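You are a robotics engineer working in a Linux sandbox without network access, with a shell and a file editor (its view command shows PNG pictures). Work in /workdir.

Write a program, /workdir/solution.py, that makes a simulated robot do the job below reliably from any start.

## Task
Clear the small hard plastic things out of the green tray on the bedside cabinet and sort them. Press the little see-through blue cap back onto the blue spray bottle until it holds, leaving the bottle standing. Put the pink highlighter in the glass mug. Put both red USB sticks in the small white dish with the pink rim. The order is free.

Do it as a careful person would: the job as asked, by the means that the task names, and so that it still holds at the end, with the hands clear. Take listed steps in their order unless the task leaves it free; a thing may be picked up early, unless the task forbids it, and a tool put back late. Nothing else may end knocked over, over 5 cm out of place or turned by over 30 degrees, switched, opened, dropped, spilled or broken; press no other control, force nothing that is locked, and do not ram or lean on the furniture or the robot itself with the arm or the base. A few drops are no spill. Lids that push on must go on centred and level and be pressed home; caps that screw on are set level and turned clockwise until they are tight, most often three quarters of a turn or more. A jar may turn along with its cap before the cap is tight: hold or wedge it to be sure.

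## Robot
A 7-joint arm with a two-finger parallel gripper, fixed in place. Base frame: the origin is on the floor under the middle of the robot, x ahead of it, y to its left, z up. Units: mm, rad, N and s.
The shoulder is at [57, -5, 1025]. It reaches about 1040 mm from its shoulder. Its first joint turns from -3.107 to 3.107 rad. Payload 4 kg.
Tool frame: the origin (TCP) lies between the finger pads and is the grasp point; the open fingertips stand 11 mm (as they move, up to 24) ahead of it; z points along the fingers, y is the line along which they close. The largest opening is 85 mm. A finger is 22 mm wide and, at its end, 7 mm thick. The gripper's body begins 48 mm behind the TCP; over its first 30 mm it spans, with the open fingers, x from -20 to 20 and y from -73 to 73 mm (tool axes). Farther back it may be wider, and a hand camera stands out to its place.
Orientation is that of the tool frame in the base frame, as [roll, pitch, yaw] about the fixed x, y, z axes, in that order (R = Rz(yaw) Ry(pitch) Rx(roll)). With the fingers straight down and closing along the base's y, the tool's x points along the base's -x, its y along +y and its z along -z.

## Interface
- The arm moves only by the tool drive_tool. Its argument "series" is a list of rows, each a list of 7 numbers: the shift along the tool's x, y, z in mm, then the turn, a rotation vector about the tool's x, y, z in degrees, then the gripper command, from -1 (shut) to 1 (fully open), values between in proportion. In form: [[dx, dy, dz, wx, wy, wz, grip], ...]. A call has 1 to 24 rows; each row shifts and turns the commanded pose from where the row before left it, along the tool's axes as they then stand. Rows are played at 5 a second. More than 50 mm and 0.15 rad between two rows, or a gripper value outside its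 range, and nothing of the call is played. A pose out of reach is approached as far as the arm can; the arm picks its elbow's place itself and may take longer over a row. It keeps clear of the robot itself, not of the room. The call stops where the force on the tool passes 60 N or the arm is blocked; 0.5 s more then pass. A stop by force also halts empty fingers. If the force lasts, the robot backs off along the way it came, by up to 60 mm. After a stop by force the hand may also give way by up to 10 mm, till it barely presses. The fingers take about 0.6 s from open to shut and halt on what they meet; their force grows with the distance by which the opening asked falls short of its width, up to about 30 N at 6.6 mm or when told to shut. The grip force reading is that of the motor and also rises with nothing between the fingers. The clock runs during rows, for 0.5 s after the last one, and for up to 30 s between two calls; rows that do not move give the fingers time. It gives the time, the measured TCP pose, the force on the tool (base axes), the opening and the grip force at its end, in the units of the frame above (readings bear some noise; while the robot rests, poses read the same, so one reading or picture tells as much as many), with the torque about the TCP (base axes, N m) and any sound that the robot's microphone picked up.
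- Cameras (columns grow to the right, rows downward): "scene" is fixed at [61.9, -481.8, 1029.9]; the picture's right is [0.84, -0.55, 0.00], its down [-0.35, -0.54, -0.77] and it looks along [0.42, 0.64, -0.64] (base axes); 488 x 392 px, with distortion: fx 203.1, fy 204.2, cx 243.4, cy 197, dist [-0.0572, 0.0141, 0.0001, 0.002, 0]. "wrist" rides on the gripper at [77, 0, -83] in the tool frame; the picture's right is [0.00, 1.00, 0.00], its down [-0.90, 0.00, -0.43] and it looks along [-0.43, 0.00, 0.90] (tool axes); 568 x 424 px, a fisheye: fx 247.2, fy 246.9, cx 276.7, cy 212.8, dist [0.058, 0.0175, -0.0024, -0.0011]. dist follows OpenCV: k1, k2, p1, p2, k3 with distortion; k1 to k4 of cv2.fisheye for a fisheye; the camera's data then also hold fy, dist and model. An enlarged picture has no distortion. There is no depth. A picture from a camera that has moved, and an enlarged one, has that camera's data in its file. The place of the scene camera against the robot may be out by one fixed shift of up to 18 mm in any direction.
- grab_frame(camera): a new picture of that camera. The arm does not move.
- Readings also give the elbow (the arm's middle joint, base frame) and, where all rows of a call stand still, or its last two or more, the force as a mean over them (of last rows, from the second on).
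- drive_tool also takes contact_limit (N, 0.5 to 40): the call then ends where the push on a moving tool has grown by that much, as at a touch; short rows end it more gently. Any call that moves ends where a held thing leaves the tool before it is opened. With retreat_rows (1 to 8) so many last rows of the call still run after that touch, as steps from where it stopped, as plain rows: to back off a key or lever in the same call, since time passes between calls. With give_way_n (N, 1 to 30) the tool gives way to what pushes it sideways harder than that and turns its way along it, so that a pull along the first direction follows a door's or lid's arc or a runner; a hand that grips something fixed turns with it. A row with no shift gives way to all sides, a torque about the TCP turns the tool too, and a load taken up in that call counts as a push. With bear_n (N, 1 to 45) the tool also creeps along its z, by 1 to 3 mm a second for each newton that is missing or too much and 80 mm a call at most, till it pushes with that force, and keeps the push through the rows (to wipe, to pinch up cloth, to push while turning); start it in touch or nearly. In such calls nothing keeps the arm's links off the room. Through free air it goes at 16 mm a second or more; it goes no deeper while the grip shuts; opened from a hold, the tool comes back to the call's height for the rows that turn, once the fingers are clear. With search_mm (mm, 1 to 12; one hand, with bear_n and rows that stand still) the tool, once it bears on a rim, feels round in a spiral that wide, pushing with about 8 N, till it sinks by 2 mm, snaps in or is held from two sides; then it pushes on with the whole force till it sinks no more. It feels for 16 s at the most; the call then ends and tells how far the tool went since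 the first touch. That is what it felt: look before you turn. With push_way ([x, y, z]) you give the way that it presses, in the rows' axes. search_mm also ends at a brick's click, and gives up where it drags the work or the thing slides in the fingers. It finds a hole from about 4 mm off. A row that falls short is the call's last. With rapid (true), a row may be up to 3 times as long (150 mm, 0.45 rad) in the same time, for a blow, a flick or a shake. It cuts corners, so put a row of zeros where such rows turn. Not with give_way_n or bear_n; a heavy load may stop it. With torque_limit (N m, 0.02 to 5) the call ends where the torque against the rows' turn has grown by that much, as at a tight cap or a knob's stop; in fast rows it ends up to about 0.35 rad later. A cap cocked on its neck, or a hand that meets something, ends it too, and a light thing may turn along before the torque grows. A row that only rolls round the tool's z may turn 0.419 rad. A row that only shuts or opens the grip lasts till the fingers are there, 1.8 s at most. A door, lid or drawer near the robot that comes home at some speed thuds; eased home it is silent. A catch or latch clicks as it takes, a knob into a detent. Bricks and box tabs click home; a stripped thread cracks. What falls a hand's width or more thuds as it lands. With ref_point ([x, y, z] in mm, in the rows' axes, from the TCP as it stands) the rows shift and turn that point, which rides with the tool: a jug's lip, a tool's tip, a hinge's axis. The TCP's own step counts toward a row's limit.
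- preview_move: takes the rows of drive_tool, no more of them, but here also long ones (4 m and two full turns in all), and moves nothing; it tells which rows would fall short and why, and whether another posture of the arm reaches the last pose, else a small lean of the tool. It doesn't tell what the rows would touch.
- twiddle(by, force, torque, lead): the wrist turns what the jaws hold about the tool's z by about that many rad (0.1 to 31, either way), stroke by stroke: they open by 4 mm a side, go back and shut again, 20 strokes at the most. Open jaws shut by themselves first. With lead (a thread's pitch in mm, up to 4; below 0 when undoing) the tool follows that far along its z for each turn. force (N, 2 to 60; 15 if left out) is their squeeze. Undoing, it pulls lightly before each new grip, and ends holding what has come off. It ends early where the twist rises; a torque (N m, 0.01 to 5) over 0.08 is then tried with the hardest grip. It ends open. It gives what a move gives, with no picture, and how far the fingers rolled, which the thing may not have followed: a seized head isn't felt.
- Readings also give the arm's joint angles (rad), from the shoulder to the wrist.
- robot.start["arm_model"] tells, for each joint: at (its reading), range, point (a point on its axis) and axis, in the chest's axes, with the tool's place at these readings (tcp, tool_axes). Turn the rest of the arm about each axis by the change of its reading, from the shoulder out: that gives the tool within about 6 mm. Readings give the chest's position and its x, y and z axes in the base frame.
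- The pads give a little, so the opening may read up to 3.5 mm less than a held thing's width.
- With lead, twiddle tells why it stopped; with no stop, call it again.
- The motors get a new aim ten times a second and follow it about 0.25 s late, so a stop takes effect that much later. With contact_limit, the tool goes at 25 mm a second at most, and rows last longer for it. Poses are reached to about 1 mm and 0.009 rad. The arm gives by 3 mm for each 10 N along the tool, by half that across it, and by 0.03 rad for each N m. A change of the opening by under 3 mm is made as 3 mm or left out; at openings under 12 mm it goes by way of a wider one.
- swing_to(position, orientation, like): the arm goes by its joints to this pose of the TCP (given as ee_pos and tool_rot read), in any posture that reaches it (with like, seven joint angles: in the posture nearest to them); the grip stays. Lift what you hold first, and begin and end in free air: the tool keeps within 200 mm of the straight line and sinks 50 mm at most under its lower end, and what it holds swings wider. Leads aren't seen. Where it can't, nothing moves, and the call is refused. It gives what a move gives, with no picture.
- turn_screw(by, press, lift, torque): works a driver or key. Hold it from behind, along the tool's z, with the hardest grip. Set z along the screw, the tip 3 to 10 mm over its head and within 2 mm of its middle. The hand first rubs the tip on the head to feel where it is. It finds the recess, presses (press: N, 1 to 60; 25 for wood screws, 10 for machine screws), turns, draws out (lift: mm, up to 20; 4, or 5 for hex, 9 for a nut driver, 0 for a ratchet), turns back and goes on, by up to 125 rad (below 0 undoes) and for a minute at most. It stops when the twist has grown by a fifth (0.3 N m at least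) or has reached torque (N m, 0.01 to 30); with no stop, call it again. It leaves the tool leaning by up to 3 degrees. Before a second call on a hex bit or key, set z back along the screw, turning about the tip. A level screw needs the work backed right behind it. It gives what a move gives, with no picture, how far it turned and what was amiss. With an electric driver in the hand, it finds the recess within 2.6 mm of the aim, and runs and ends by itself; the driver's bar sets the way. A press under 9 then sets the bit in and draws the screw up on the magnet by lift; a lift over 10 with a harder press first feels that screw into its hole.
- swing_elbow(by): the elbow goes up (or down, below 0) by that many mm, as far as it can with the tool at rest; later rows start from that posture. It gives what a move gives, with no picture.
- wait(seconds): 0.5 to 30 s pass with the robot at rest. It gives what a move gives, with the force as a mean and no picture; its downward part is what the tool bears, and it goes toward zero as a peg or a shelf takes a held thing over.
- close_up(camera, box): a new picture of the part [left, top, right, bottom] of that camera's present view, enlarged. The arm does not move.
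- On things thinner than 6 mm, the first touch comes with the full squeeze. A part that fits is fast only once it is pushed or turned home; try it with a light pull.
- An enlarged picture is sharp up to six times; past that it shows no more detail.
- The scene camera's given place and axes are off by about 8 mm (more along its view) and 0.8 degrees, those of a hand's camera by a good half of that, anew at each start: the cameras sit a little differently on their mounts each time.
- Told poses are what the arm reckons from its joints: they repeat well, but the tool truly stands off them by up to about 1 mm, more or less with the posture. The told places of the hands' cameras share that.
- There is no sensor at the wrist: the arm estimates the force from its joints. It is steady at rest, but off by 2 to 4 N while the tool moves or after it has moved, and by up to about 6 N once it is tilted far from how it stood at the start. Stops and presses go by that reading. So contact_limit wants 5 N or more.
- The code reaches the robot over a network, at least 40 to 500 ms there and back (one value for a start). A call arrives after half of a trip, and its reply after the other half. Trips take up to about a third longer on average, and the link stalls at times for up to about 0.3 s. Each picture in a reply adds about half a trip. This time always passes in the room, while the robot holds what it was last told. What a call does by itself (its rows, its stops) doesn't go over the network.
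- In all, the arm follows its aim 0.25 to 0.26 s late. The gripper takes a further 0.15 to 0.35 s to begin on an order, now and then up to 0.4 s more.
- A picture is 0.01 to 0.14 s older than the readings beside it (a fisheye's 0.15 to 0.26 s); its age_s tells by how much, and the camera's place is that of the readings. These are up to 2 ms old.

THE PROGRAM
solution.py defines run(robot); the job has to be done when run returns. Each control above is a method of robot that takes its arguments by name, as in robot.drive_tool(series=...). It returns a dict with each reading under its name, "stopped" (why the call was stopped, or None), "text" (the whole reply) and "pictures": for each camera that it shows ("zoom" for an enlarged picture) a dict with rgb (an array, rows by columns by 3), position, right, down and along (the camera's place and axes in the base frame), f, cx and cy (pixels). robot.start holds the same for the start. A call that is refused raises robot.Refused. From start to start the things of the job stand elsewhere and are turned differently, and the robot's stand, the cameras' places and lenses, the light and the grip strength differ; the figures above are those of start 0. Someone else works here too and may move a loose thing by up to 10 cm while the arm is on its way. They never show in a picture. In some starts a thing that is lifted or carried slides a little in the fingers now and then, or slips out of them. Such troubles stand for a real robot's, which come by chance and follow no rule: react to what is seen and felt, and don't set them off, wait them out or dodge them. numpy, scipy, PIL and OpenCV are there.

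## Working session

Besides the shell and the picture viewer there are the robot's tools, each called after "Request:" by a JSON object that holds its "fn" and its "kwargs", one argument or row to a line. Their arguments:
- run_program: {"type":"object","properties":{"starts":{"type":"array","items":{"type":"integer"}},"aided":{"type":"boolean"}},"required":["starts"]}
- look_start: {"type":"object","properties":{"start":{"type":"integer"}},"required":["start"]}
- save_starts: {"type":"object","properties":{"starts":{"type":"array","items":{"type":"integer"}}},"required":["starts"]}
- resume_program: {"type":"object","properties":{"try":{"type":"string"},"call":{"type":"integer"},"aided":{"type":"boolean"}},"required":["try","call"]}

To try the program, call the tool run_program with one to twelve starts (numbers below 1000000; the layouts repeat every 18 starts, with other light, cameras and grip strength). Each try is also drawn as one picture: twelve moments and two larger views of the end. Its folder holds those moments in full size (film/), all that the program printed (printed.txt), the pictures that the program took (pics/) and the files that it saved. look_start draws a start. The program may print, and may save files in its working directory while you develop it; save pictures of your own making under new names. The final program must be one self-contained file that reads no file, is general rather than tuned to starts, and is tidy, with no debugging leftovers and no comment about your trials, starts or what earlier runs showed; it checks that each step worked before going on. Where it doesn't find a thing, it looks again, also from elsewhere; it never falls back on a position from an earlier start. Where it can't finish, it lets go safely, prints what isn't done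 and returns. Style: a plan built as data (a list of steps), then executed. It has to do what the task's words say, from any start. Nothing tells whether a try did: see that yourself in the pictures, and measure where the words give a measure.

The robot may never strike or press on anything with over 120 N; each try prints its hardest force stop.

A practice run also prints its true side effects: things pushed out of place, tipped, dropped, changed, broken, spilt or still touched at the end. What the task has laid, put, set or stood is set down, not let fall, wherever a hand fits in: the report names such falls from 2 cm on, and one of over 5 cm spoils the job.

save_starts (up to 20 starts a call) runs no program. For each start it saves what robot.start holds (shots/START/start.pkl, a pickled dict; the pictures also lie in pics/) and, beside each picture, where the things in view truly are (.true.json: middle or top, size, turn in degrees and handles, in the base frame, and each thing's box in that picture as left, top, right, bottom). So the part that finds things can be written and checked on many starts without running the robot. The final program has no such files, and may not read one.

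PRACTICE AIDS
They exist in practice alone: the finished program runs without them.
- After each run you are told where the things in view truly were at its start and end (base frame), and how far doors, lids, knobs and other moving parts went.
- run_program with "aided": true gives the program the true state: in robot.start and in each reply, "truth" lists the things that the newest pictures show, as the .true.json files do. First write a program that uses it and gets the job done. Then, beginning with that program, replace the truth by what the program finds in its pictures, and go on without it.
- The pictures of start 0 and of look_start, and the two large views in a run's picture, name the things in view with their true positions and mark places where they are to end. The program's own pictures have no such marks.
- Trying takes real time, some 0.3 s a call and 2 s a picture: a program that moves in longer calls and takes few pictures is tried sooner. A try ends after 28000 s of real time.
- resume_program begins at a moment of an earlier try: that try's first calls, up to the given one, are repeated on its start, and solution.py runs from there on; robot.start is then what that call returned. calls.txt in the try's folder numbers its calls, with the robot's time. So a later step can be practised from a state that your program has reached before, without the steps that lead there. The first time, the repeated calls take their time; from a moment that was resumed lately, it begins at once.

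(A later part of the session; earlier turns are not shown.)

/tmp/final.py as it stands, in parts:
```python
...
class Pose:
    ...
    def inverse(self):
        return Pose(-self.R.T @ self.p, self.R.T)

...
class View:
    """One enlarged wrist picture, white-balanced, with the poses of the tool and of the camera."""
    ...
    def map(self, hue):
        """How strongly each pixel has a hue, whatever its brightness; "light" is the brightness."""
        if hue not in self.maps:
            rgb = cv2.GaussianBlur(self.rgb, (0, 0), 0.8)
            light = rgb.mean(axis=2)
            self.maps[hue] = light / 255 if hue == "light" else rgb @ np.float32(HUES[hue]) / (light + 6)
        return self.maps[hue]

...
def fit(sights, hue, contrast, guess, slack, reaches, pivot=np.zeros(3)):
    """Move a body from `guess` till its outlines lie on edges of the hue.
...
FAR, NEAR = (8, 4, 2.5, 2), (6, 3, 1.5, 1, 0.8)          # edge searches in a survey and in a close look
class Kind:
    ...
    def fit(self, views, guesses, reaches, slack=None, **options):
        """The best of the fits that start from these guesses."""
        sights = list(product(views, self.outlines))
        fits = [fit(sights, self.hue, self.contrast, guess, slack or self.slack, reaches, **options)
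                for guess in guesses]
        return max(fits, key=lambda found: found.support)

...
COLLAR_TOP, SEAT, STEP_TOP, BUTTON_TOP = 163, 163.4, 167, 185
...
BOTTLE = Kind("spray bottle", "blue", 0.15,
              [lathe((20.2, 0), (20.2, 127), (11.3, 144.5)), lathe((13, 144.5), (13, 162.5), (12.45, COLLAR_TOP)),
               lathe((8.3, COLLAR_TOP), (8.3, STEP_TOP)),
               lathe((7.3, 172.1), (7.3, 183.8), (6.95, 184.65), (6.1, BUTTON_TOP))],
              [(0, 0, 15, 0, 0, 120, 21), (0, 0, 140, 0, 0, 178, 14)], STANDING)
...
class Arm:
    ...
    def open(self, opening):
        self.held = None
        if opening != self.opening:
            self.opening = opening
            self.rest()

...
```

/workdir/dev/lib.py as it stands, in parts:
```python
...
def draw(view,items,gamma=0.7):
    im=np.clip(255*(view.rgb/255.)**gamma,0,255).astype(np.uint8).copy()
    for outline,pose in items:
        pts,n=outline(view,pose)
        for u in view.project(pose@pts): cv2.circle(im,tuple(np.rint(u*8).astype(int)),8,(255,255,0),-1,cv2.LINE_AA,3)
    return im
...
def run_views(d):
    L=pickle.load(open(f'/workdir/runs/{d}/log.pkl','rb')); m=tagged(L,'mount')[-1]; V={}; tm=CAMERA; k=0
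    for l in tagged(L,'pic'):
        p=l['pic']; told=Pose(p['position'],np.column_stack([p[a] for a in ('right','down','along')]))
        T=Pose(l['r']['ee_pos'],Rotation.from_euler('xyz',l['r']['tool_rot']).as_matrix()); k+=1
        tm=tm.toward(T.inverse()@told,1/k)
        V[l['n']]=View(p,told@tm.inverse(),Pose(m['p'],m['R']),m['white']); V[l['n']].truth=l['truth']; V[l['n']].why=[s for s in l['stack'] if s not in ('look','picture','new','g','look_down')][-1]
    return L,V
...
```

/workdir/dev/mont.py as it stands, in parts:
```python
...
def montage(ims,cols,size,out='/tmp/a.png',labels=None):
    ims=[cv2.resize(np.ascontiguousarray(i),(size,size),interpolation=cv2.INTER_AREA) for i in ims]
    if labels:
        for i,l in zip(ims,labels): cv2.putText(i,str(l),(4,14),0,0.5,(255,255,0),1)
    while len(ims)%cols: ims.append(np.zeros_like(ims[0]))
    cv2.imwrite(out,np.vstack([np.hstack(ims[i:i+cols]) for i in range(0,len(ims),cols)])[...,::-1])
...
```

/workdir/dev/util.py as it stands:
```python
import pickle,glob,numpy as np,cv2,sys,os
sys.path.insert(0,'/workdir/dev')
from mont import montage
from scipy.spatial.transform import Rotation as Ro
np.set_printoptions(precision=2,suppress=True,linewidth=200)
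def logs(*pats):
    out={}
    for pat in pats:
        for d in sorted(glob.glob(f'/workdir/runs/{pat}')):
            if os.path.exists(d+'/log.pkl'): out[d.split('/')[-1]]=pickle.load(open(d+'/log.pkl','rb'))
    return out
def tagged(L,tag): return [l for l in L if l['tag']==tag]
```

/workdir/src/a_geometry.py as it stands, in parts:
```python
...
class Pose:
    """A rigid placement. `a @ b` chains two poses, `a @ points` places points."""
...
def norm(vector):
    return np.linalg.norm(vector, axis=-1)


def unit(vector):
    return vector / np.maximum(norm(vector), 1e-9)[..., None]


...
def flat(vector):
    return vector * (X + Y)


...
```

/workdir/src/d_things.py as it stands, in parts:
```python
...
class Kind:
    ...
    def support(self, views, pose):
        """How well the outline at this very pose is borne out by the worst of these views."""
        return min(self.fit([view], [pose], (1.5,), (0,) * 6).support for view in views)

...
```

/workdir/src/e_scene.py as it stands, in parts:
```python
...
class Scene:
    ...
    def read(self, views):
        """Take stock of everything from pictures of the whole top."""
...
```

```bash
cd /workdir; grep -h "hold cap" runs/014_start1/notes.txt runs/013_start9/notes.txt runs/014_start17/notes.txt runs/014_start10/notes.txt; python3 - <<'E'
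import sys; sys.path.insert(0,'dev')
from lib import *
ims=[];lab=[]
for run in ('014_start1','014_start17','014_start10'):
    L,V=run_views(run)
    ns=[n for n,v in V.items() if v.why=='check_hold'][-2:]
    for n in ns:
        v=V[n]; ims.append(np.clip(255*(v.rgb/255.)**0.8,0,255).astype(np.uint8)); lab.append(f'{run} {n}')
        print([t for t in v.truth if t['name']=='spray cap'], v.rgb.shape)
montage(ims,4,400,labels=lab)
E
```

```text
[111] hold cap [ 2.2 -0.1 31.3] slant 14.6 [0.3 0.9 0.7] 23.6
[117] hold cap [ 1.6 -0.  31.3] slant 11.1 [-0.6  0.5 -0.1] 23.2
[112] hold cap [ 2.   0.2 32.2] slant 15.1 [-0.4  0.4 -0.4] 23.1
[117] hold cap [ 0.8  0.1 31.7] slant 11.2 [ 0.   0.1 -0.2] 23.1
[120] hold cap [ 3.7  0.  31. ] slant 14.9 [ 0.1 -0.1  0.5] 22.8
[125] hold cap [ 2.4  0.  29. ] slant 11.4 [ 0.2 -0.5 -0.2] 23.2
[120] hold cap [ 2.7  0.  32.5] slant 14.7 [-0.   0.3  0.1] 23.2
[126] hold cap [ 2.7  0.  32.5] slant 14.6 [-0.  -0.4  0. ] 23.2
[{'name': 'spray cap', 'centre': [753.0, -187.0, 535.0], 'size': [24.0, 24.0, 26.0], 'yaw': -45.0, 'tilt': 0, 'foot_top_z': [522.0, 548.0]}] (568, 568, 3)
[{'name': 'spray cap', 'centre': [728.0, 193.0, 693.0], 'size': [24.0, 24.0, 26.0], 'yaw': -18.0, 'tilt': 3, 'foot_top_z': [679.0, 707.0]}] (568, 568, 3)
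[{'name': 'spray cap', 'centre': [717.0, -152.0, 534.0], 'size': [24.0, 24.0, 26.0], 'yaw': -45.0, 'tilt': 0, 'foot_top_z': [521.0, 547.0]}] (568, 568, 3)
[{'name': 'spray cap', 'centre': [692.0, 229.0, 696.0], 'size': [24.0, 24.0, 26.0], 'yaw': -28.0, 'tilt': 3, 'foot_top_z': [682.0, 710.0]}] (568, 568, 3)
[{'name': 'spray cap', 'centre': [682.0, -187.0, 534.0], 'size': [24.0, 24.0, 26.0], 'yaw': -45.0, 'tilt': 0, 'foot_top_z': [521.0, 548.0]}] (568, 568, 3)
[{'name': 'spray cap', 'centre': [657.0, 193.0, 693.0], 'size': [24.0, 24.0, 26.0], 'yaw': -30.0, 'tilt': 0, 'foot_top_z': [680.0, 707.0]}] (568, 568, 3)
```

View /tmp/a.png

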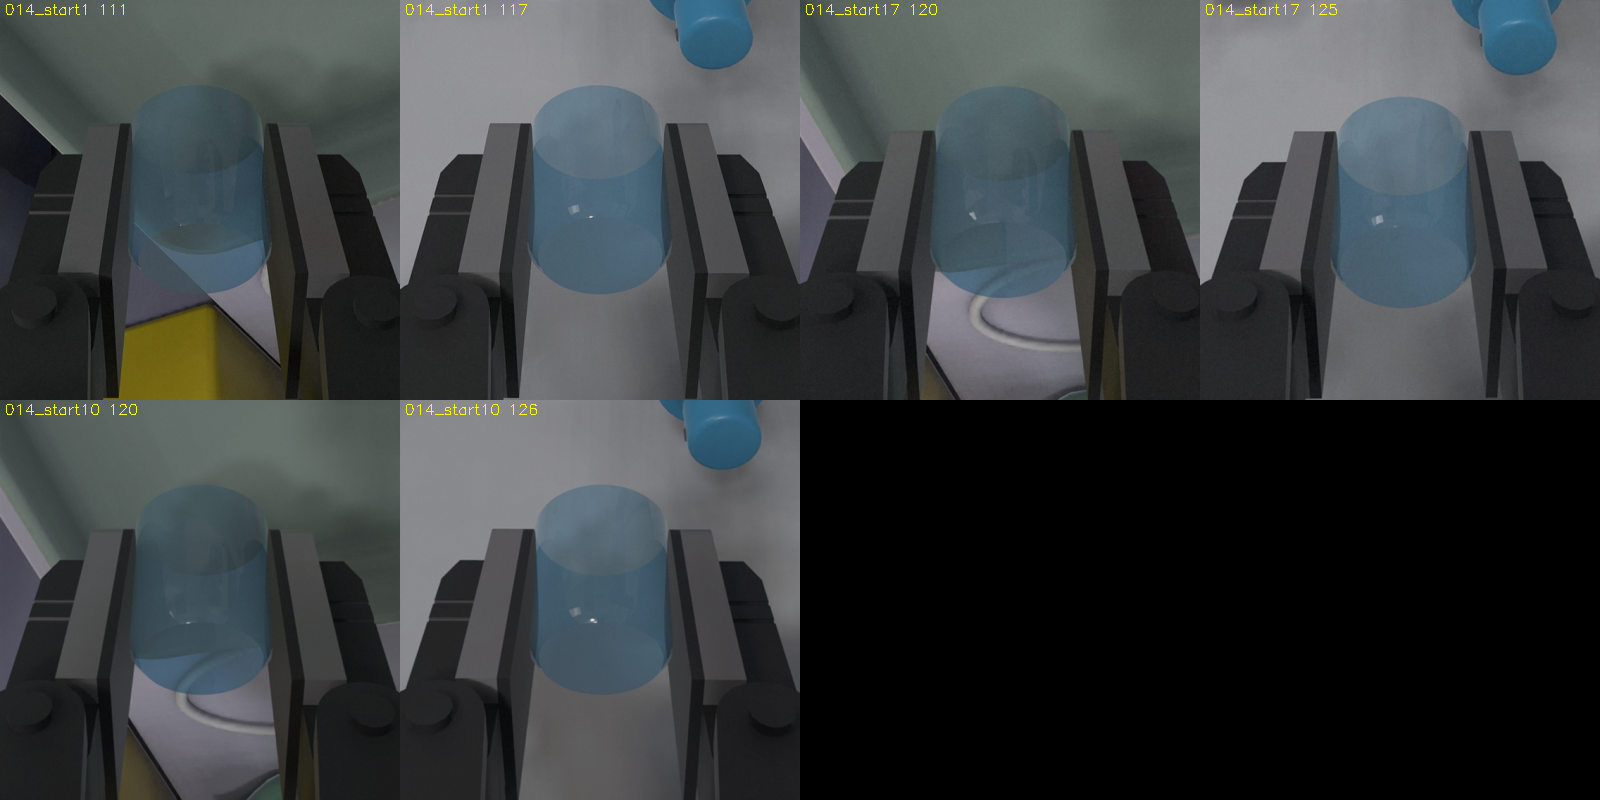

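```bash
cd /workdir; cat > dev/exp_search.py <<'E'

import pickle
def run(robot):
    np.set_printoptions(precision=2, suppress=True)
    L = pickle.load(open('/workdir/runs/014_start1/log.pkl','rb')) if 0 else None
    r = robot.start
    P = []
    def pose(): return Pose(r["ee_pos"], Rotation.from_euler("xyz", r["tool_rot"]).as_matrix())
    def show():
        print(r["clock"], r["ee_pos"], r["wrist_force"], r["stopped"] and r["stopped"][:20], [l for l in r["text"].split("\n") if "heard" in l or "went" in l])
    def go(shift, n=4, grip=-1, **o):
        nonlocal r
        d = pose().R.T @ np.array(shift, float) / n
        r = robot.drive_tool(series=[[*map(float, d), 0, 0, 0, grip]] * n + [[0] * 6 + [grip]] * 2, **o)
    def look(tag):
        o = robot.close_up(camera="wrist", box=[230, 85, 324, 179])
        P.append((tag, o["pictures"]["zoom"], dict(ee_pos=r["ee_pos"], tool_rot=r["tool_rot"]), o["truth"]))
    home = np.array([706.6, 207.8, 672.5])
    for off in OFFS:
        for _ in range(4):
            go(home + (*off, 0) - pose().p, 3)
            if norm(flat(home + (*off, 0) - pose().p)) < 0.35: break
        print(off); show(); look("above")
        go((0, 0, -3.5), 4); show(); look("touch")
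        out = unit(flat(pose().p))
        go(-11 * Z - 11 * LEAN * out, 8); show(); look("press")
        if "snap" in r["text"]: break
        go(14.5 * Z + 11 * LEAN * out, 6)
    go((0, 0, 0), grip=0)
    go((0, 0, 50), grip=0)
    pickle.dump(P, open("p.pkl", "wb"))
E
cat > dev/mk.sh <<'E'
cd /workdir; cat src/a_geometry.py > solution.py; echo "$1" >> solution.py; cat dev/exp_search.py >> solution.py
E
bash dev/mk.sh "LEAN=0.37; OFFS=[(1.5,0),(1,0),(0.5,0),(0,0),(-0.5,0),(-1,0),(-1.5,0)]"
```

```text
(no output)
```

Request:
{"fn": "resume_program", "kwargs": {
  "try": "014_start1",
  "call": 120,
  "aided": true
}}

```text
start 1: the program ran to its end; ended at 289 s after 32 calls; force stops 0; side effects: none; picture: runs/018_start1/film.png
truly, at the start (base frame, mm): blue spray bottle middle [710.0, 210.0, 555.0], turned 55.0 degrees; highlighter middle [697.0, -131.0, 484.0], turned -45.0 degrees; glass mug middle [763.0, 141.0, 516.0], turned 45.0 degrees; usb stick middle [693.0, -169.0, 480.0], turned -45.0 degrees; trinket dish middle [529.0, -10.0, 484.0], turned -138.0 degrees; usb stick middle [720.0, -114.0, 480.0], turned -45.0 degrees; blue spray button middle [710.0, 210.0, 650.0], slid to -0.0 (shut 0.0, open 5.0); lotion pump middle [673.0, 250.0, 613.0], slid to -0.0 (shut 0.0, open 6.0); bedside wide usb plug middle [648.0, 162.0, 486.0], turned -155.0 degrees; bedside charger middle [629.0, 203.0, 485.0], turned -155.0 degrees; lotion pump bottle middle [674.0, 250.0, 537.0], turned -115.0 degrees; bedside charging cable middle [717.0, 19.0, 474.0]
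truly, at the end (base frame, mm): blue spray bottle middle [710.0, 209.0, 555.0], turned 55.0 degrees; highlighter middle [761.0, 138.0, 537.0], turned -135.0 degrees; glass mug middle [763.0, 141.0, 516.0], turned 45.0 degrees; usb stick middle [520.0, -17.0, 484.0], turned -45.0 degrees; trinket dish middle [527.0, -8.0, 484.0], turned -137.0 degrees; usb stick middle [543.0, -1.0, 487.0], turned -56.0 degrees; spray cap middle [710.0, 209.0, 649.0], turned -17.0 degrees; blue spray button middle [710.0, 209.0, 650.0], slid to -0.0 (shut 0.0, open 5.0); lotion pump middle [673.0, 250.0, 613.0], slid to -0.0 (shut 0.0, open 6.0); lotion pump bottle middle [674.0, 250.0, 537.0], turned -115.0 degrees; bedside wide usb plug middle [648.0, 162.0, 486.0], turned -155.0 degrees; bedside charger middle [629.0, 203.0, 485.0], turned -155.0 degrees; hair tie crimp middle [843.0, 31.0, 532.0], turned -44.0 degrees; bedside charging cable middle [717.0, 19.0, 474.0]; hair tie middle [857.0, 18.0, 532.0]; wipes lid middle [878.0, -1.0, 528.0], turned to -0.0 degrees (shut 0.0, open 150.0)
truly, parts that move: blue spray button slides from 0 (shut) to 5 (open) mm: -0 at the start, -0 to -0 on the way, -0 at the end; lotion pump slides from 0 (shut) to 6 (open) mm: -0 at the start, -0 to -0 on the way, -0 at the end; wipes lid turns from 0 (shut) to 150 (open) degrees: -0 at the start, -0 to -0 on the way, -0 at the end
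(1.5, 0)
239.8 [707.9, 207.9, 672.9] [0.2, 0.3, 0.1] None []
242.3 [707.9, 207.9, 670.5] [0.1, -1.1, 1.8] None []
245.6 [708.4, 208.2, 670.3] [-3.0, -0.8, 15.0] None []
(1, 0)
254.1 [707.6, 208.1, 672.2] [-0.2, 1.4, 0.8] None []
256.6 [707.9, 208.4, 670.6] [-0.1, 0.5, 3.9] None []
259.9 [708.3, 208.4, 670.4] [-0.9, -0.8, 16.2] None []
(0.5, 0)
264.7 [707.2, 207.7, 672.7] [1.0, 0.7, -0.8] None []
267.2 [707.2, 207.7, 670.4] [-0.5, 1.0, 2.8] None []
270.5 [708.0, 207.6, 670.3] [-1.3, 1.2, 15.2] None []
(0, 0)
277.1 [706.5, 208.1, 672.4] [0.2, 1.0, 0.4] None []
279.7 [706.6, 207.5, 670.7] [0.5, 1.0, 2.7] None []
283.0 [706.2, 207.4, 667.0] [1.2, 1.1, 11.5] None ['heard: snap']
```

```bash
cd /workdir; cat > /tmp/e.py <<'E'
import sys; sys.path.insert(0,'/workdir/dev')
from lib import *
L,V=run_views('014_start1'); m=tagged(L,'mount')[-1]
v0=V[117]; tm=v0.tool.inverse()@Pose(*(lambda p:(p['position'],np.column_stack([p[a] for a in ('right','down','along')])))([l for l in tagged(L,'pic') if l['n']==117][0]['pic']))
def load(run):
    out=[]
    for tag,p,r,t in pickle.load(open(f'/workdir/runs/{run}/p.pkl','rb')):
        told=Pose(p['position'],np.column_stack([p[a] for a in ('right','down','along')]))
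        v=View(p,told@tm.inverse(),Pose(m['p'],m['R']),m['white']); v.tag=tag; v.truth=t; out.append(v)
    return out
if __name__=='__main__':
    W=load('018_start1')
    montage([np.clip(255*(v.rgb/255.)**0.8,0,255).astype(np.uint8) for v in W[0:2]+W[-3:]+W[7:8]],3,530,labels=[v.tag for v in W[0:2]+W[-3:]+W[7:8]])
E
python3 /tmp/e.py
```

```text
(no output)
```

View /tmp/a.png

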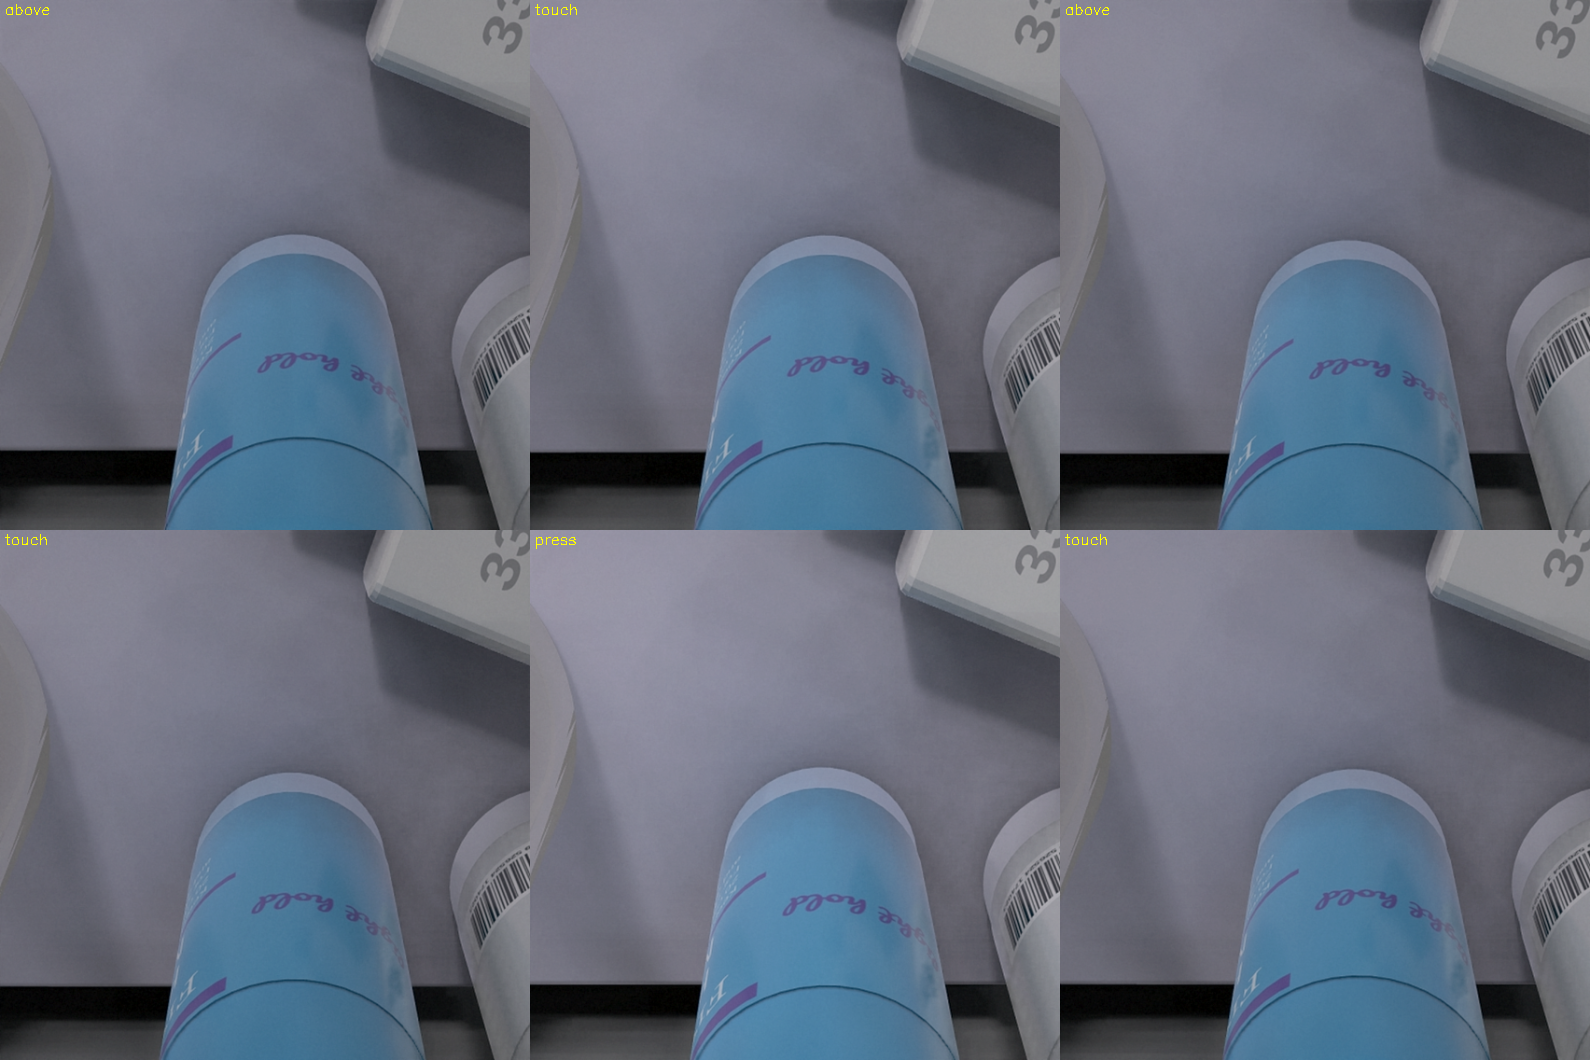

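```bash
cd /workdir; sed -i 's/box=\[230, 85, 324, 179\]/box=[222, 175, 332, 285]/' dev/exp_search.py; bash dev/mk.sh "LEAN=0.37; OFFS=[(-2.5,-0.5),(-2,-0.5),(-1.5,-0.5),(-1,-0.5),(-0.5,-0.5),(0,-0.5)]"
```

```text
(no output)
```

Request:
{"fn": "resume_program", "kwargs": {
  "try": "014_start1",
  "call": 120,
  "aided": true
}}

```text
start 1: the program ran to its end; ended at 319 s after 51 calls; force stops 0; side effects: none; picture: runs/019_start1/film.png
truly, at the start (base frame, mm): blue spray bottle middle [710.0, 210.0, 555.0], turned 55.0 degrees; highlighter middle [697.0, -131.0, 484.0], turned -45.0 degrees; glass mug middle [763.0, 141.0, 516.0], turned 45.0 degrees; usb stick middle [693.0, -169.0, 480.0], turned -45.0 degrees; trinket dish middle [529.0, -10.0, 484.0], turned -138.0 degrees; usb stick middle [720.0, -114.0, 480.0], turned -45.0 degrees; blue spray button middle [710.0, 210.0, 650.0], slid to -0.0 (shut 0.0, open 5.0); lotion pump middle [673.0, 250.0, 613.0], slid to -0.0 (shut 0.0, open 6.0); bedside wide usb plug middle [648.0, 162.0, 486.0], turned -155.0 degrees; bedside charger middle [629.0, 203.0, 485.0], turned -155.0 degrees; lotion pump bottle middle [674.0, 250.0, 537.0], turned -115.0 degrees; bedside charging cable middle [717.0, 19.0, 474.0]
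truly, at the end (base frame, mm): blue spray bottle middle [710.0, 209.0, 555.0], turned 54.0 degrees; highlighter middle [761.0, 138.0, 537.0], turned -135.0 degrees; glass mug middle [763.0, 141.0, 516.0], turned 45.0 degrees; usb stick middle [520.0, -17.0, 484.0], turned -45.0 degrees; trinket dish middle [527.0, -8.0, 484.0], turned -137.0 degrees; usb stick middle [543.0, -1.0, 487.0], turned -56.0 degrees; spray cap middle [710.0, 209.0, 650.0], turned -18.0 degrees; blue spray button middle [710.0, 209.0, 650.0], slid to -0.0 (shut 0.0, open 5.0); lotion pump middle [673.0, 250.0, 613.0], slid to -0.0 (shut 0.0, open 6.0); lotion pump bottle middle [674.0, 250.0, 537.0], turned -115.0 degrees; bedside wide usb plug middle [648.0, 162.0, 486.0], turned -155.0 degrees; bedside charger middle [629.0, 203.0, 485.0], turned -155.0 degrees; hair tie crimp middle [843.0, 31.0, 532.0], turned -44.0 degrees; hair tie middle [857.0, 18.0, 532.0]; bedside charging cable middle [717.0, 19.0, 474.0]; wipes lid middle [878.0, -1.0, 528.0], turned to -0.0 degrees (shut 0.0, open 150.0)
truly, parts that move: blue spray button slides from 0 (shut) to 5 (open) mm: -0 at the start, -0 to -0 on the way, -0 at the end; lotion pump slides from 0 (shut) to 6 (open) mm: -0 at the start, -0 to -0 on the way, -0 at the end; wipes lid turns from 0 (shut) to 150 (open) degrees: -0 at the start, -0 to -0 on the way, -0 at the end
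(-2.5, -0.5)
245.3 [703.6, 207.4, 672.3] [0.5, 0.4, -0.6] None []
247.8 [704.4, 207.7, 670.9] [0.3, 1.6, 2.9] None []
251.1 [705.3, 207.4, 669.7] [2.2, 0.8, 9.5] None []
(-2, -0.5)
255.9 [704.5, 207.4, 673.3] [0.8, 1.3, 0.0] None []
258.4 [704.7, 207.5, 669.2] [-0.1, 0.3, -0.2] None []
261.8 [704.0, 206.2, 667.1] [-1.3, 0.1, 11.7] None []
(-1.5, -0.5)
272.0 [705.7, 207.2, 672.4] [0.8, 2.9, -0.5] None []
274.5 [705.3, 207.2, 668.2] [0.8, 3.6, -0.6] None []
277.9 [705.0, 206.2, 667.0] [-0.6, 2.0, 11.7] None []
(-1, -0.5)
284.5 [705.9, 207.4, 672.9] [0.5, 1.5, -1.5] None []
287.0 [705.5, 207.1, 669.0] [0.5, 1.4, -0.5] None []
290.3 [704.9, 206.1, 667.0] [-2.7, -0.6, 13.2] None []
(-0.5, -0.5)
295.1 [705.8, 207.4, 672.3] [0.6, 1.0, -0.7] None []
297.6 [705.5, 206.8, 668.9] [1.5, 0.1, -1.3] None []
301.0 [705.4, 206.4, 667.1] [-0.8, -2.0, 11.1] None []
(0, -0.5)
305.7 [706.5, 207.6, 671.9] [-0.5, 1.0, -0.8] None []
308.2 [706.8, 207.4, 668.3] [0.0, 1.5, -2.0] None []
311.6 [705.9, 206.5, 667.1] [-0.1, 0.7, 10.4] None []
```

```bash
cd /workdir; python3 - <<'E'
import sys; sys.path.insert(0,'/tmp')
from e import *
W=load('019_start1')
S=W[0:2]+W[-5:-4]+W[-3:]
montage([np.clip(255*(v.rgb/255.)**0.8,0,255).astype(np.uint8) for v in S],3,530,labels=[v.tag for v in S])
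E
```

```text
(no output)
```

View /tmp/a.png

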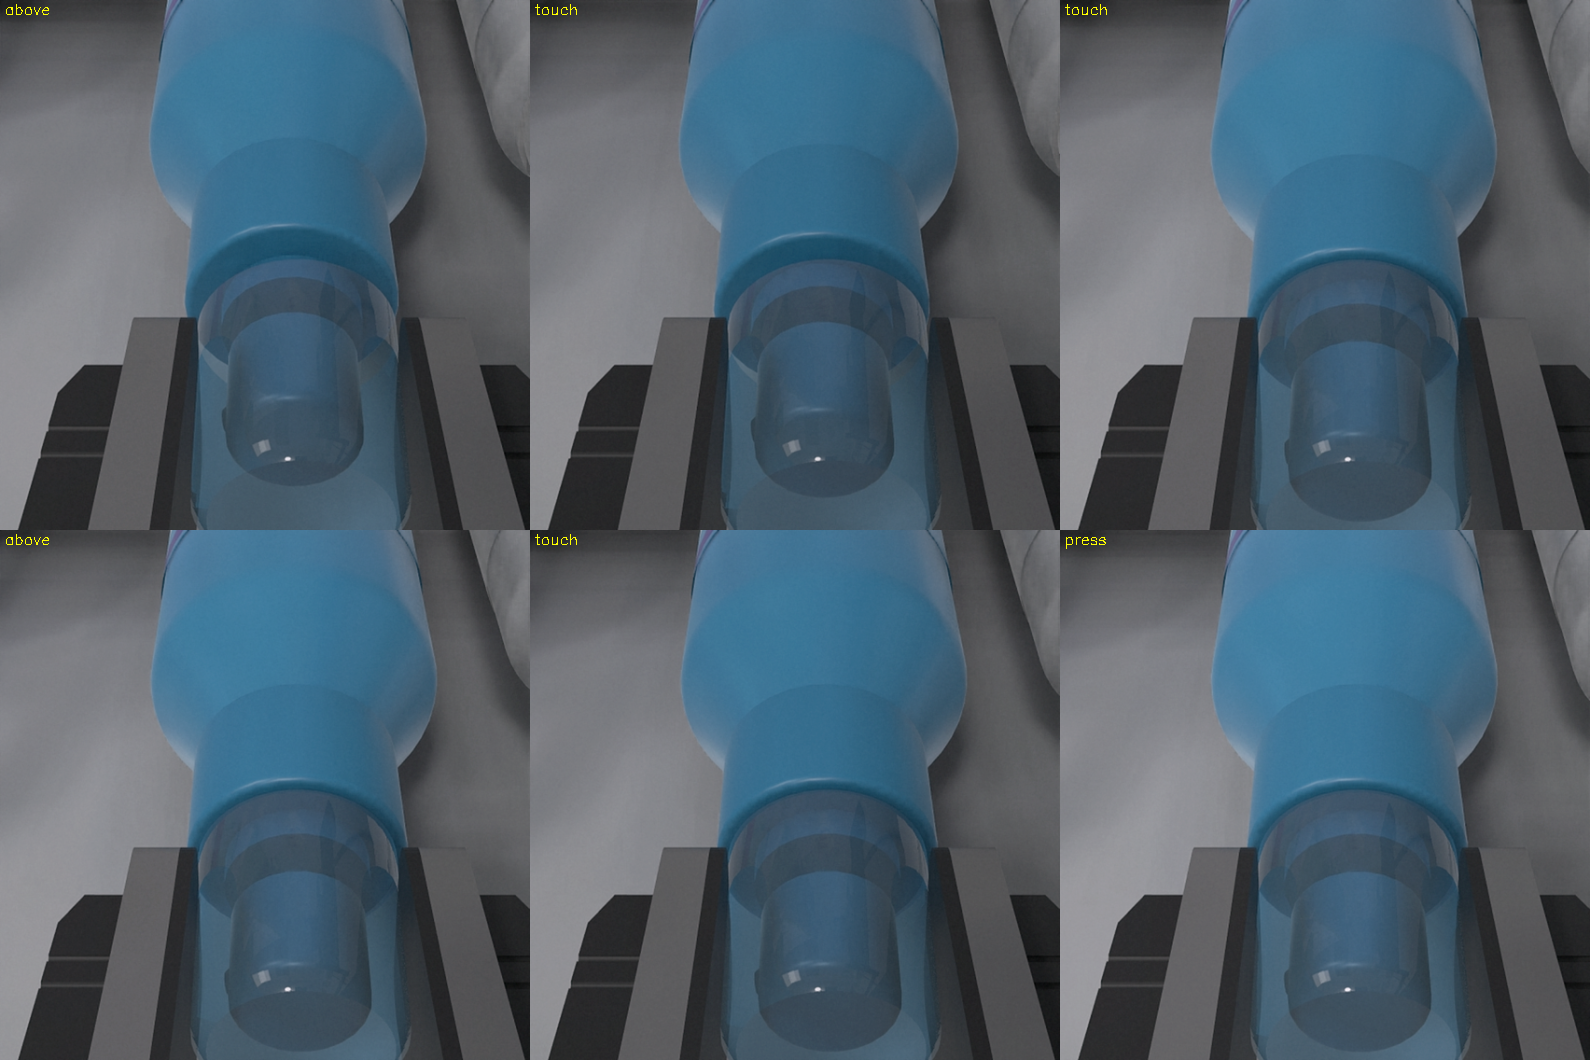

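```bash
cd /workdir; python3 - <<'E'
import sys; sys.path.insert(0,'/tmp')
from e import *
np.set_printoptions(precision=2,suppress=True)
W=load('019_start1')
b0=Pose((709.8,211,472.6))
# the two inspection views
ns=[n for n,v in V.items() if v.why=='inspect'][-4:]; print(ns)
vs=[V[n] for n in ns[:2]]
f=BOTTLE.fit(vs,[b0],NEAR); print('stereo',f.pose.p,f.support)
for v in vs: print(' single',BOTTLE.fit([v],[f.pose],NEAR,(6,6,0,0,0,0)).pose.p, v.camera.p)
ims=[]
for v in W:
    g=BOTTLE.fit([v],[f.pose],NEAR,(6,6,0,0,0,0)); g2=BOTTLE.fit([v],[f.pose],NEAR,(6,6,6,0,0,0))
    print(v.tag,v.tool.p,'fixed z',g.pose.p,'%.2f'%g.support,'free',g2.pose.p,'%.2f'%g2.support,'in tool',v.tool.inverse()@(g2.pose@(0,0,SEAT)), [ (t['centre'],t['tilt']) for t in v.truth if 'spray' in t['name']])
    ims.append(draw(v,[(BOTTLE.outlines[0],g2.pose)]))
montage([draw(v,[(BOTTLE.outlines[0],f.pose)]) for v in vs]+ims[:4],3,530)
E
```

```text
[114, 116, 166, 168]
stereo [709.82 210.98 472.62] 0.8418079096045198
 single [709.74 210.98 472.62] [622.39 155.73 772.28]
 single [709.87 210.97 472.62] [657.27 120.81 771.96]Traceback (most recent call last):
  File "<stdin>", line 14, in <module>
KeyError: 'tilt'
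```

View /tmp/a.png

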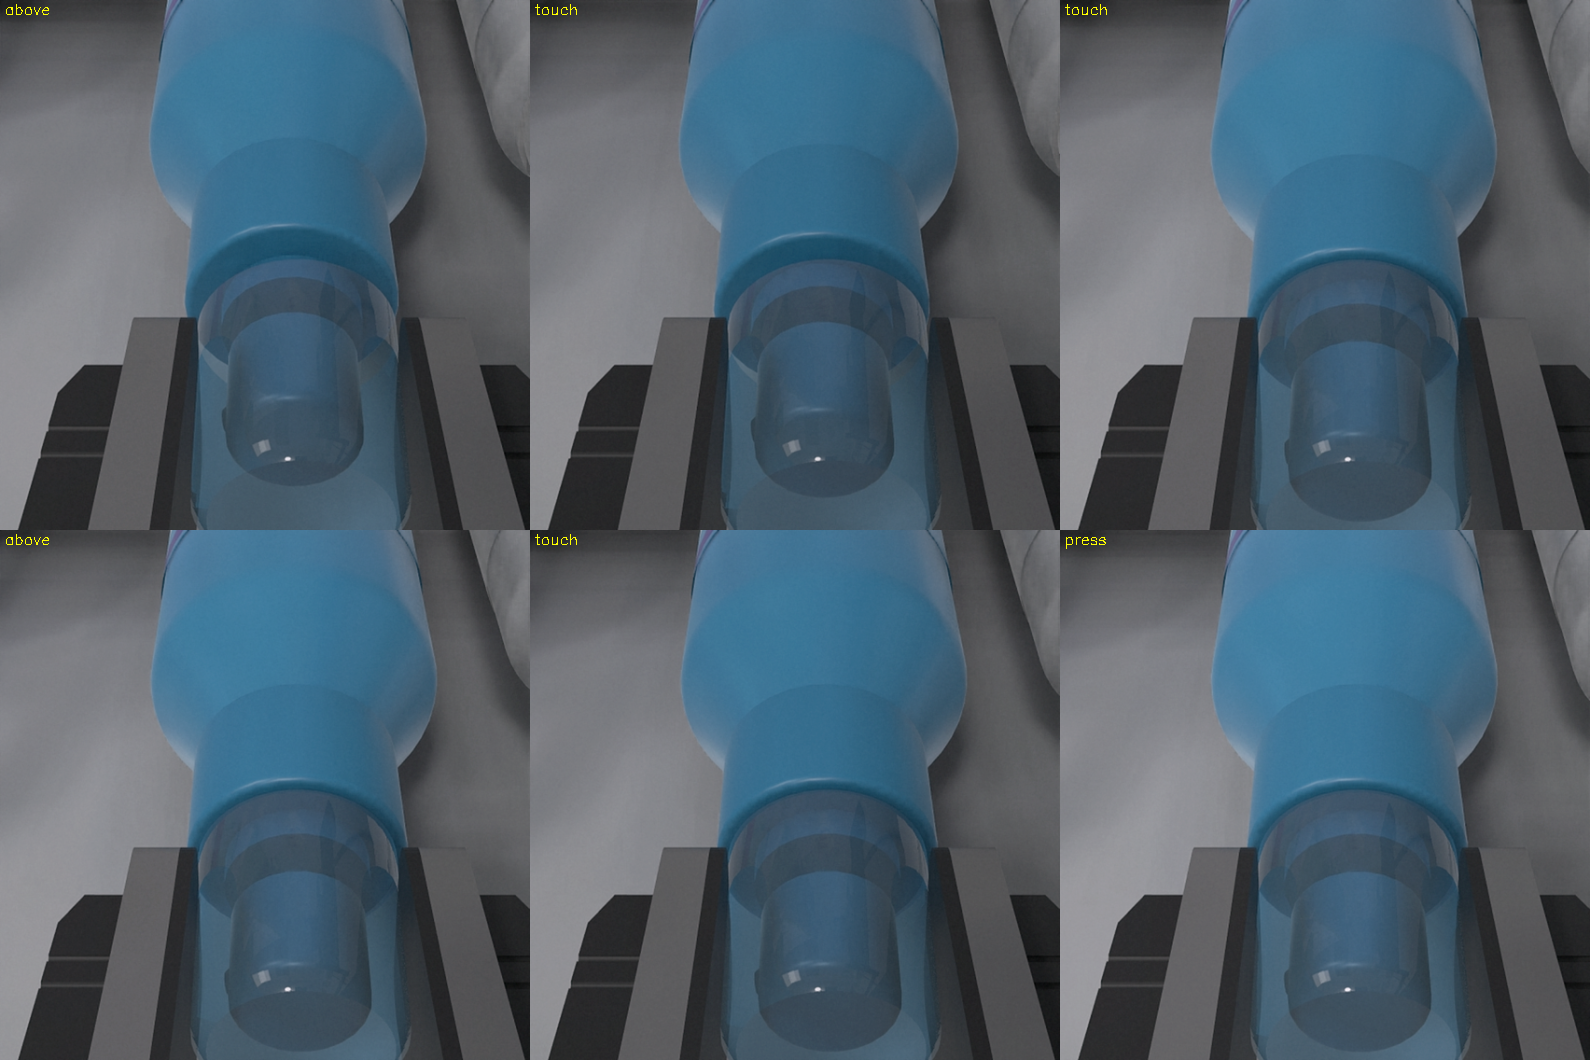

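```bash
cd /workdir; python3 - <<'E'
import sys; sys.path.insert(0,'/tmp')
from e import *
np.set_printoptions(precision=2,suppress=True)
W=load('019_start1')
b0=Pose((709.8,211,472.6))
ns=[n for n,v in V.items() if v.why=='inspect'][-4:]; print(ns)
vs=[V[n] for n in ns[:2]]
f=BOTTLE.fit(vs,[b0],NEAR); print('stereo',f.pose.p,f.support)
ims=[]
for v in W:
    g=BOTTLE.fit([v],[f.pose],NEAR,(6,6,0,0,0,0)); g2=BOTTLE.fit([v],[f.pose],NEAR,(6,6,6,0,0,0))
    print(v.tag,v.tool.p,'fixed z',g.pose.p,'%.2f'%g.support,'free',g2.pose.p,'%.2f'%g2.support,'in tool',v.tool.inverse()@(g2.pose@(0,0,SEAT)))
    ims.append(draw(v,[(BOTTLE.outlines[0],g2.pose)]))
montage([draw(v,[(BOTTLE.outlines[0],f.pose)]) for v in vs]+ims[:4],3,530)
E
```

```text
[114, 116, 166, 168]
stereo [709.82 210.98 472.62] 0.8418079096045198
above [703.67 207.55 672.47] fixed z [708.14 211.09 472.62] 0.33 free [707.45 210.34 473.63] 0.38 in tool [ 2.1  -0.68 35.68]
touch [704.28 207.73 670.95] fixed z [708.79 211.27 472.62] 0.34 free [708.11 210.52 473.62] 0.37 in tool [ 1.88 -0.68 34.19]
press [704.4  207.87 667.26] fixed z [708.6  211.82 472.62] 0.26 free [707.83 210.76 476.22] 0.40 in tool [ 1.23 -0.23 27.98]
above [704.43 207.66 673.34] fixed z [713.12 214.97 472.62] 0.16 free [707.09 210.14 481.95] 0.41 in tool [ 1.67 -0.12 28.17]
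touch [704.63 207.53 669.51] fixed z [707.16 209.89 472.62] 0.30 free [707.17 209.89 478.27] 0.43 in tool [ 1.81 -0.12 28.  ]
press [703.87 206.42 667.23] fixed z [706.64 208.96 472.62] 0.29 free [706.61 208.93 476.15] 0.44 in tool [ 1.7  -0.1  27.87]
above [705.64 207.36 672.26] fixed z [708.1  209.67 472.62] 0.26 free [708.28 209.86 480.91] 0.42 in tool [ 1.68 -0.09 28.13]
touch [705.45 207.22 668.03] fixed z [707.82 209.43 472.62] 0.28 free [708.09 209.68 476.63] 0.41 in tool [ 1.71 -0.11 28.17]
press [705.14 206.52 667.3 ] fixed z [707.89 209.04 472.62] 0.27 free [708.03 209.18 476.03] 0.44 in tool [ 1.55 -0.09 28.11]
above [705.65 207.54 672.75] fixed z [708.13 209.9  472.62] 0.24 free [708.27 210.07 481.31] 0.42 in tool [ 1.69 -0.06 28.22]
touch [705.64 207.24 669.02] fixed z [708.12 209.58 472.62] 0.28 free [708.18 209.64 477.77] 0.43 in tool [ 1.78 -0.08 28.01]
press [704.8  206.25 667.19] fixed z [707.32 208.62 472.62] 0.30 free [707.61 208.91 475.85] 0.44 in tool [ 1.61 -0.06 28.16]
above [705.83 207.73 672.41] fixed z [708.25 210.03 472.62] 0.24 free [708.48 210.27 480.99] 0.42 in tool [ 1.64 -0.07 28.22]
touch [705.7  206.81 668.99] fixed z [708.11 209.11 472.62] 0.26 free [708.32 209.31 477.43] 0.40 in tool [ 1.71 -0.07 28.34]
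press [705.44 206.57 667.23] fixed z [709.92 211.43 472.62] 0.21 free [708.22 209.13 475.9 ] 0.44 in tool [ 1.68 -0.08 28.13]
above [706.53 207.6  672.19] fixed z [709.   209.96 472.62] 0.25 free [709.15 210.14 480.61] 0.39 in tool [ 1.69 -0.04 28.37]
touch [706.63 207.53 668.41] fixed z [709.04 209.82 472.62] 0.28 free [709.25 210.05 476.87] 0.40 in tool [ 1.69 -0.05 28.32]
press [706.09 206.61 667.22] fixed z [708.86 209.19 472.62] 0.27 free [708.84 209.17 476.07] 0.44 in tool [ 1.69 -0.06 27.95]
```

View /tmp/a.png

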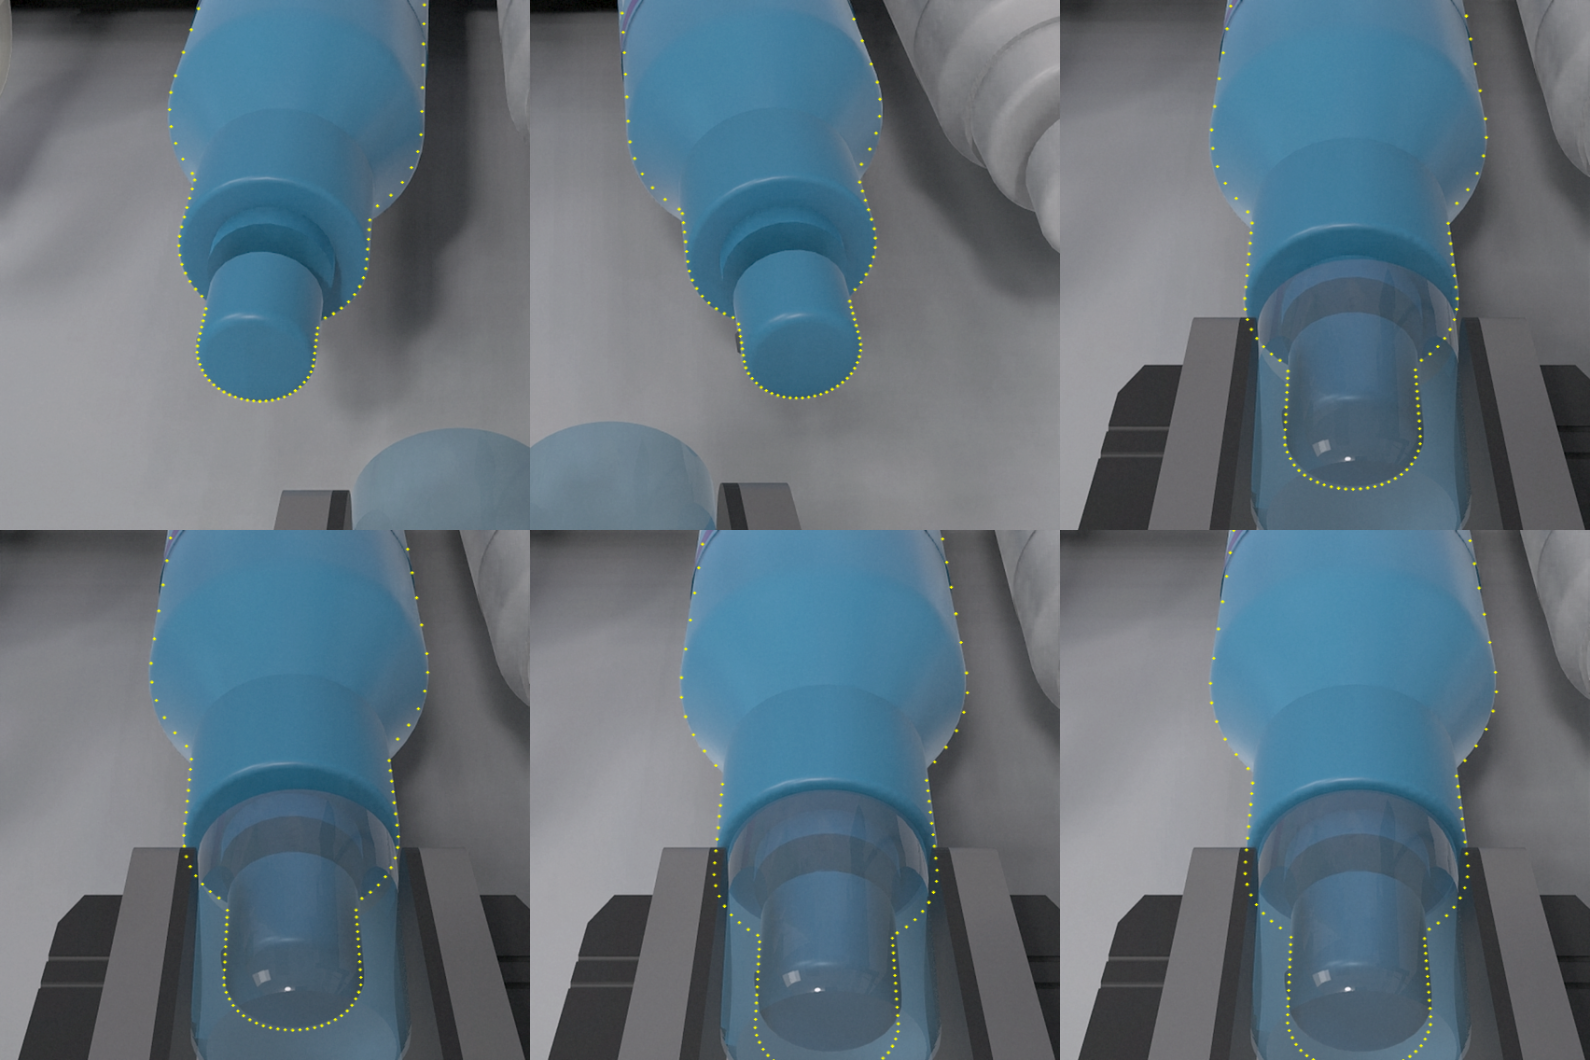

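```bash
cd /workdir; grep -h -B3 -A1 "inspect spray bottle None" runs/014_start12/notes.txt runs/014_start11/notes.txt | cut -c1-200 | head -40; python3 - <<'E'
import sys; sys.path.insert(0,'dev')
from lib import *
import re
ims=[]
for run in ('014_start12','014_start11'):
    L,V=run_views(run)
    ns=[int(m) for m in re.findall(r'\[(\d+)\] inspect spray bottle None',open(f'runs/{run}/notes.txt').read())][:2]
    for n in ns:
        ks=[k for k in V if k<=n][-2:]; vs=[V[k] for k in ks]
        t=[t for t in vs[0].truth if t['name']=='blue spray bottle'][0]
        pose=Pose((*t['centre'][:2],472.5))
        f=BOTTLE.fit(vs,[pose],NEAR); print(run,n,f.pose.p,f.support,[BOTTLE.support([v],f.pose) for v in vs])
        ims+=[draw(v,[(BOTTLE.outlines[0],f.pose)]) for v in vs]
montage(ims,3,500)
E
```

```text
[130]     drive_tool {'bear_n': 12} None ['heard: snap'] [640.4 278.9 668.2] [-2.8 -1.2 12.2] 23.3
[139] read top 473.8 True 2 spra[0.3 1.4 2.3] dish[ 1.1 -0.8  1.8] mug[1.8 1.4 1.8] tray[0.6 2.7 2.3] USB [ 1.  -0.5 -0.9] USB [ 1.7 -1.3  2.1]
[139] choose spray bottle [640.3 282.4 670.8] yaw 225 tilt -15 open 85 gap 28.4
[143] inspect spray bottle None
[143] cap on bottle False []
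[147] read top 473.8 True 2 spra[ 0.3 -1.   2.3] dish[ 1.3 -0.7  1.8] mug[1.7 0.6 1.8] tray[3.6 0.6 2.3] USB [ 1.5 -1.  -0.9] USB [ 2.4 -1.7  2.1]
[147] choose spray bottle [640.3 280.  670.8] yaw 225 tilt -15 open 85 gap 30.2
[151] inspect spray bottle None
[151] cap on bottle False []
[156] read top 473.8 True 2 spra[ 0.6 -0.3  2.3] dish[ 0.8 -1.   1.8] mug[1.2 0.9 1.8] tray[ 2.1 -0.9  2.3] USB [ 0.8 -0.4 -0.9] USB [ 1.6 -2.   2.1]
[156] choose spray bottle [640.6 280.7 670.8] yaw 225 tilt -15 open 85 gap 29.5
[160] inspect spray bottle None
[160] cap on bottle False []
[164] read top 473.8 True 2 spra[0.3 1.3 2.3] dish[ 1.1 -0.7  1.8] mug[1.6 1.3 1.8] tray[0.4 3.  2.3] USB [ 0.9 -0.3 -0.9] USB [ 1.6 -1.2  2.1]
[164] choose spray bottle [640.3 282.3 670.8] yaw 225 tilt -15 open 85 gap 28.6
[169] inspect spray bottle None
[169] cap on bottle False []
--
[134]     drive_tool {'bear_n': 12} None ['heard: snap'] [710.2 278.7 667.6] [-1.5 -2.3 11.9] 23.5
[143] read top 473.1 True 2 spra[0.6 3.3 1.6] dish[1.6 0.4 1.1] mug[1.9 2.8 1.1] tray[1.6 2.5 1.6] USB [-2.5 -3.6  0.4]
[143] choose spray bottle [710.6 283.3 670.1] yaw 225 tilt -15 open 85 gap 29.3
[147] inspect spray bottle None
[147] cap on bottle False []
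014_start12 143 [640.06 280.11 472.53] 0.7616279069767442 [np.float64(0.8275862068965517), np.float64(0.8023255813953488)]
014_start12 151 [639.87 279.74 473.15] 0.7241379310344828 [np.float64(0.8045977011494253), np.float64(0.7272727272727273)]
014_start11 147 [710.19 279.96 472.66] 0.6923076923076923 [np.float64(0.7857142857142857), np.float64(0.6976744186046512)]
```

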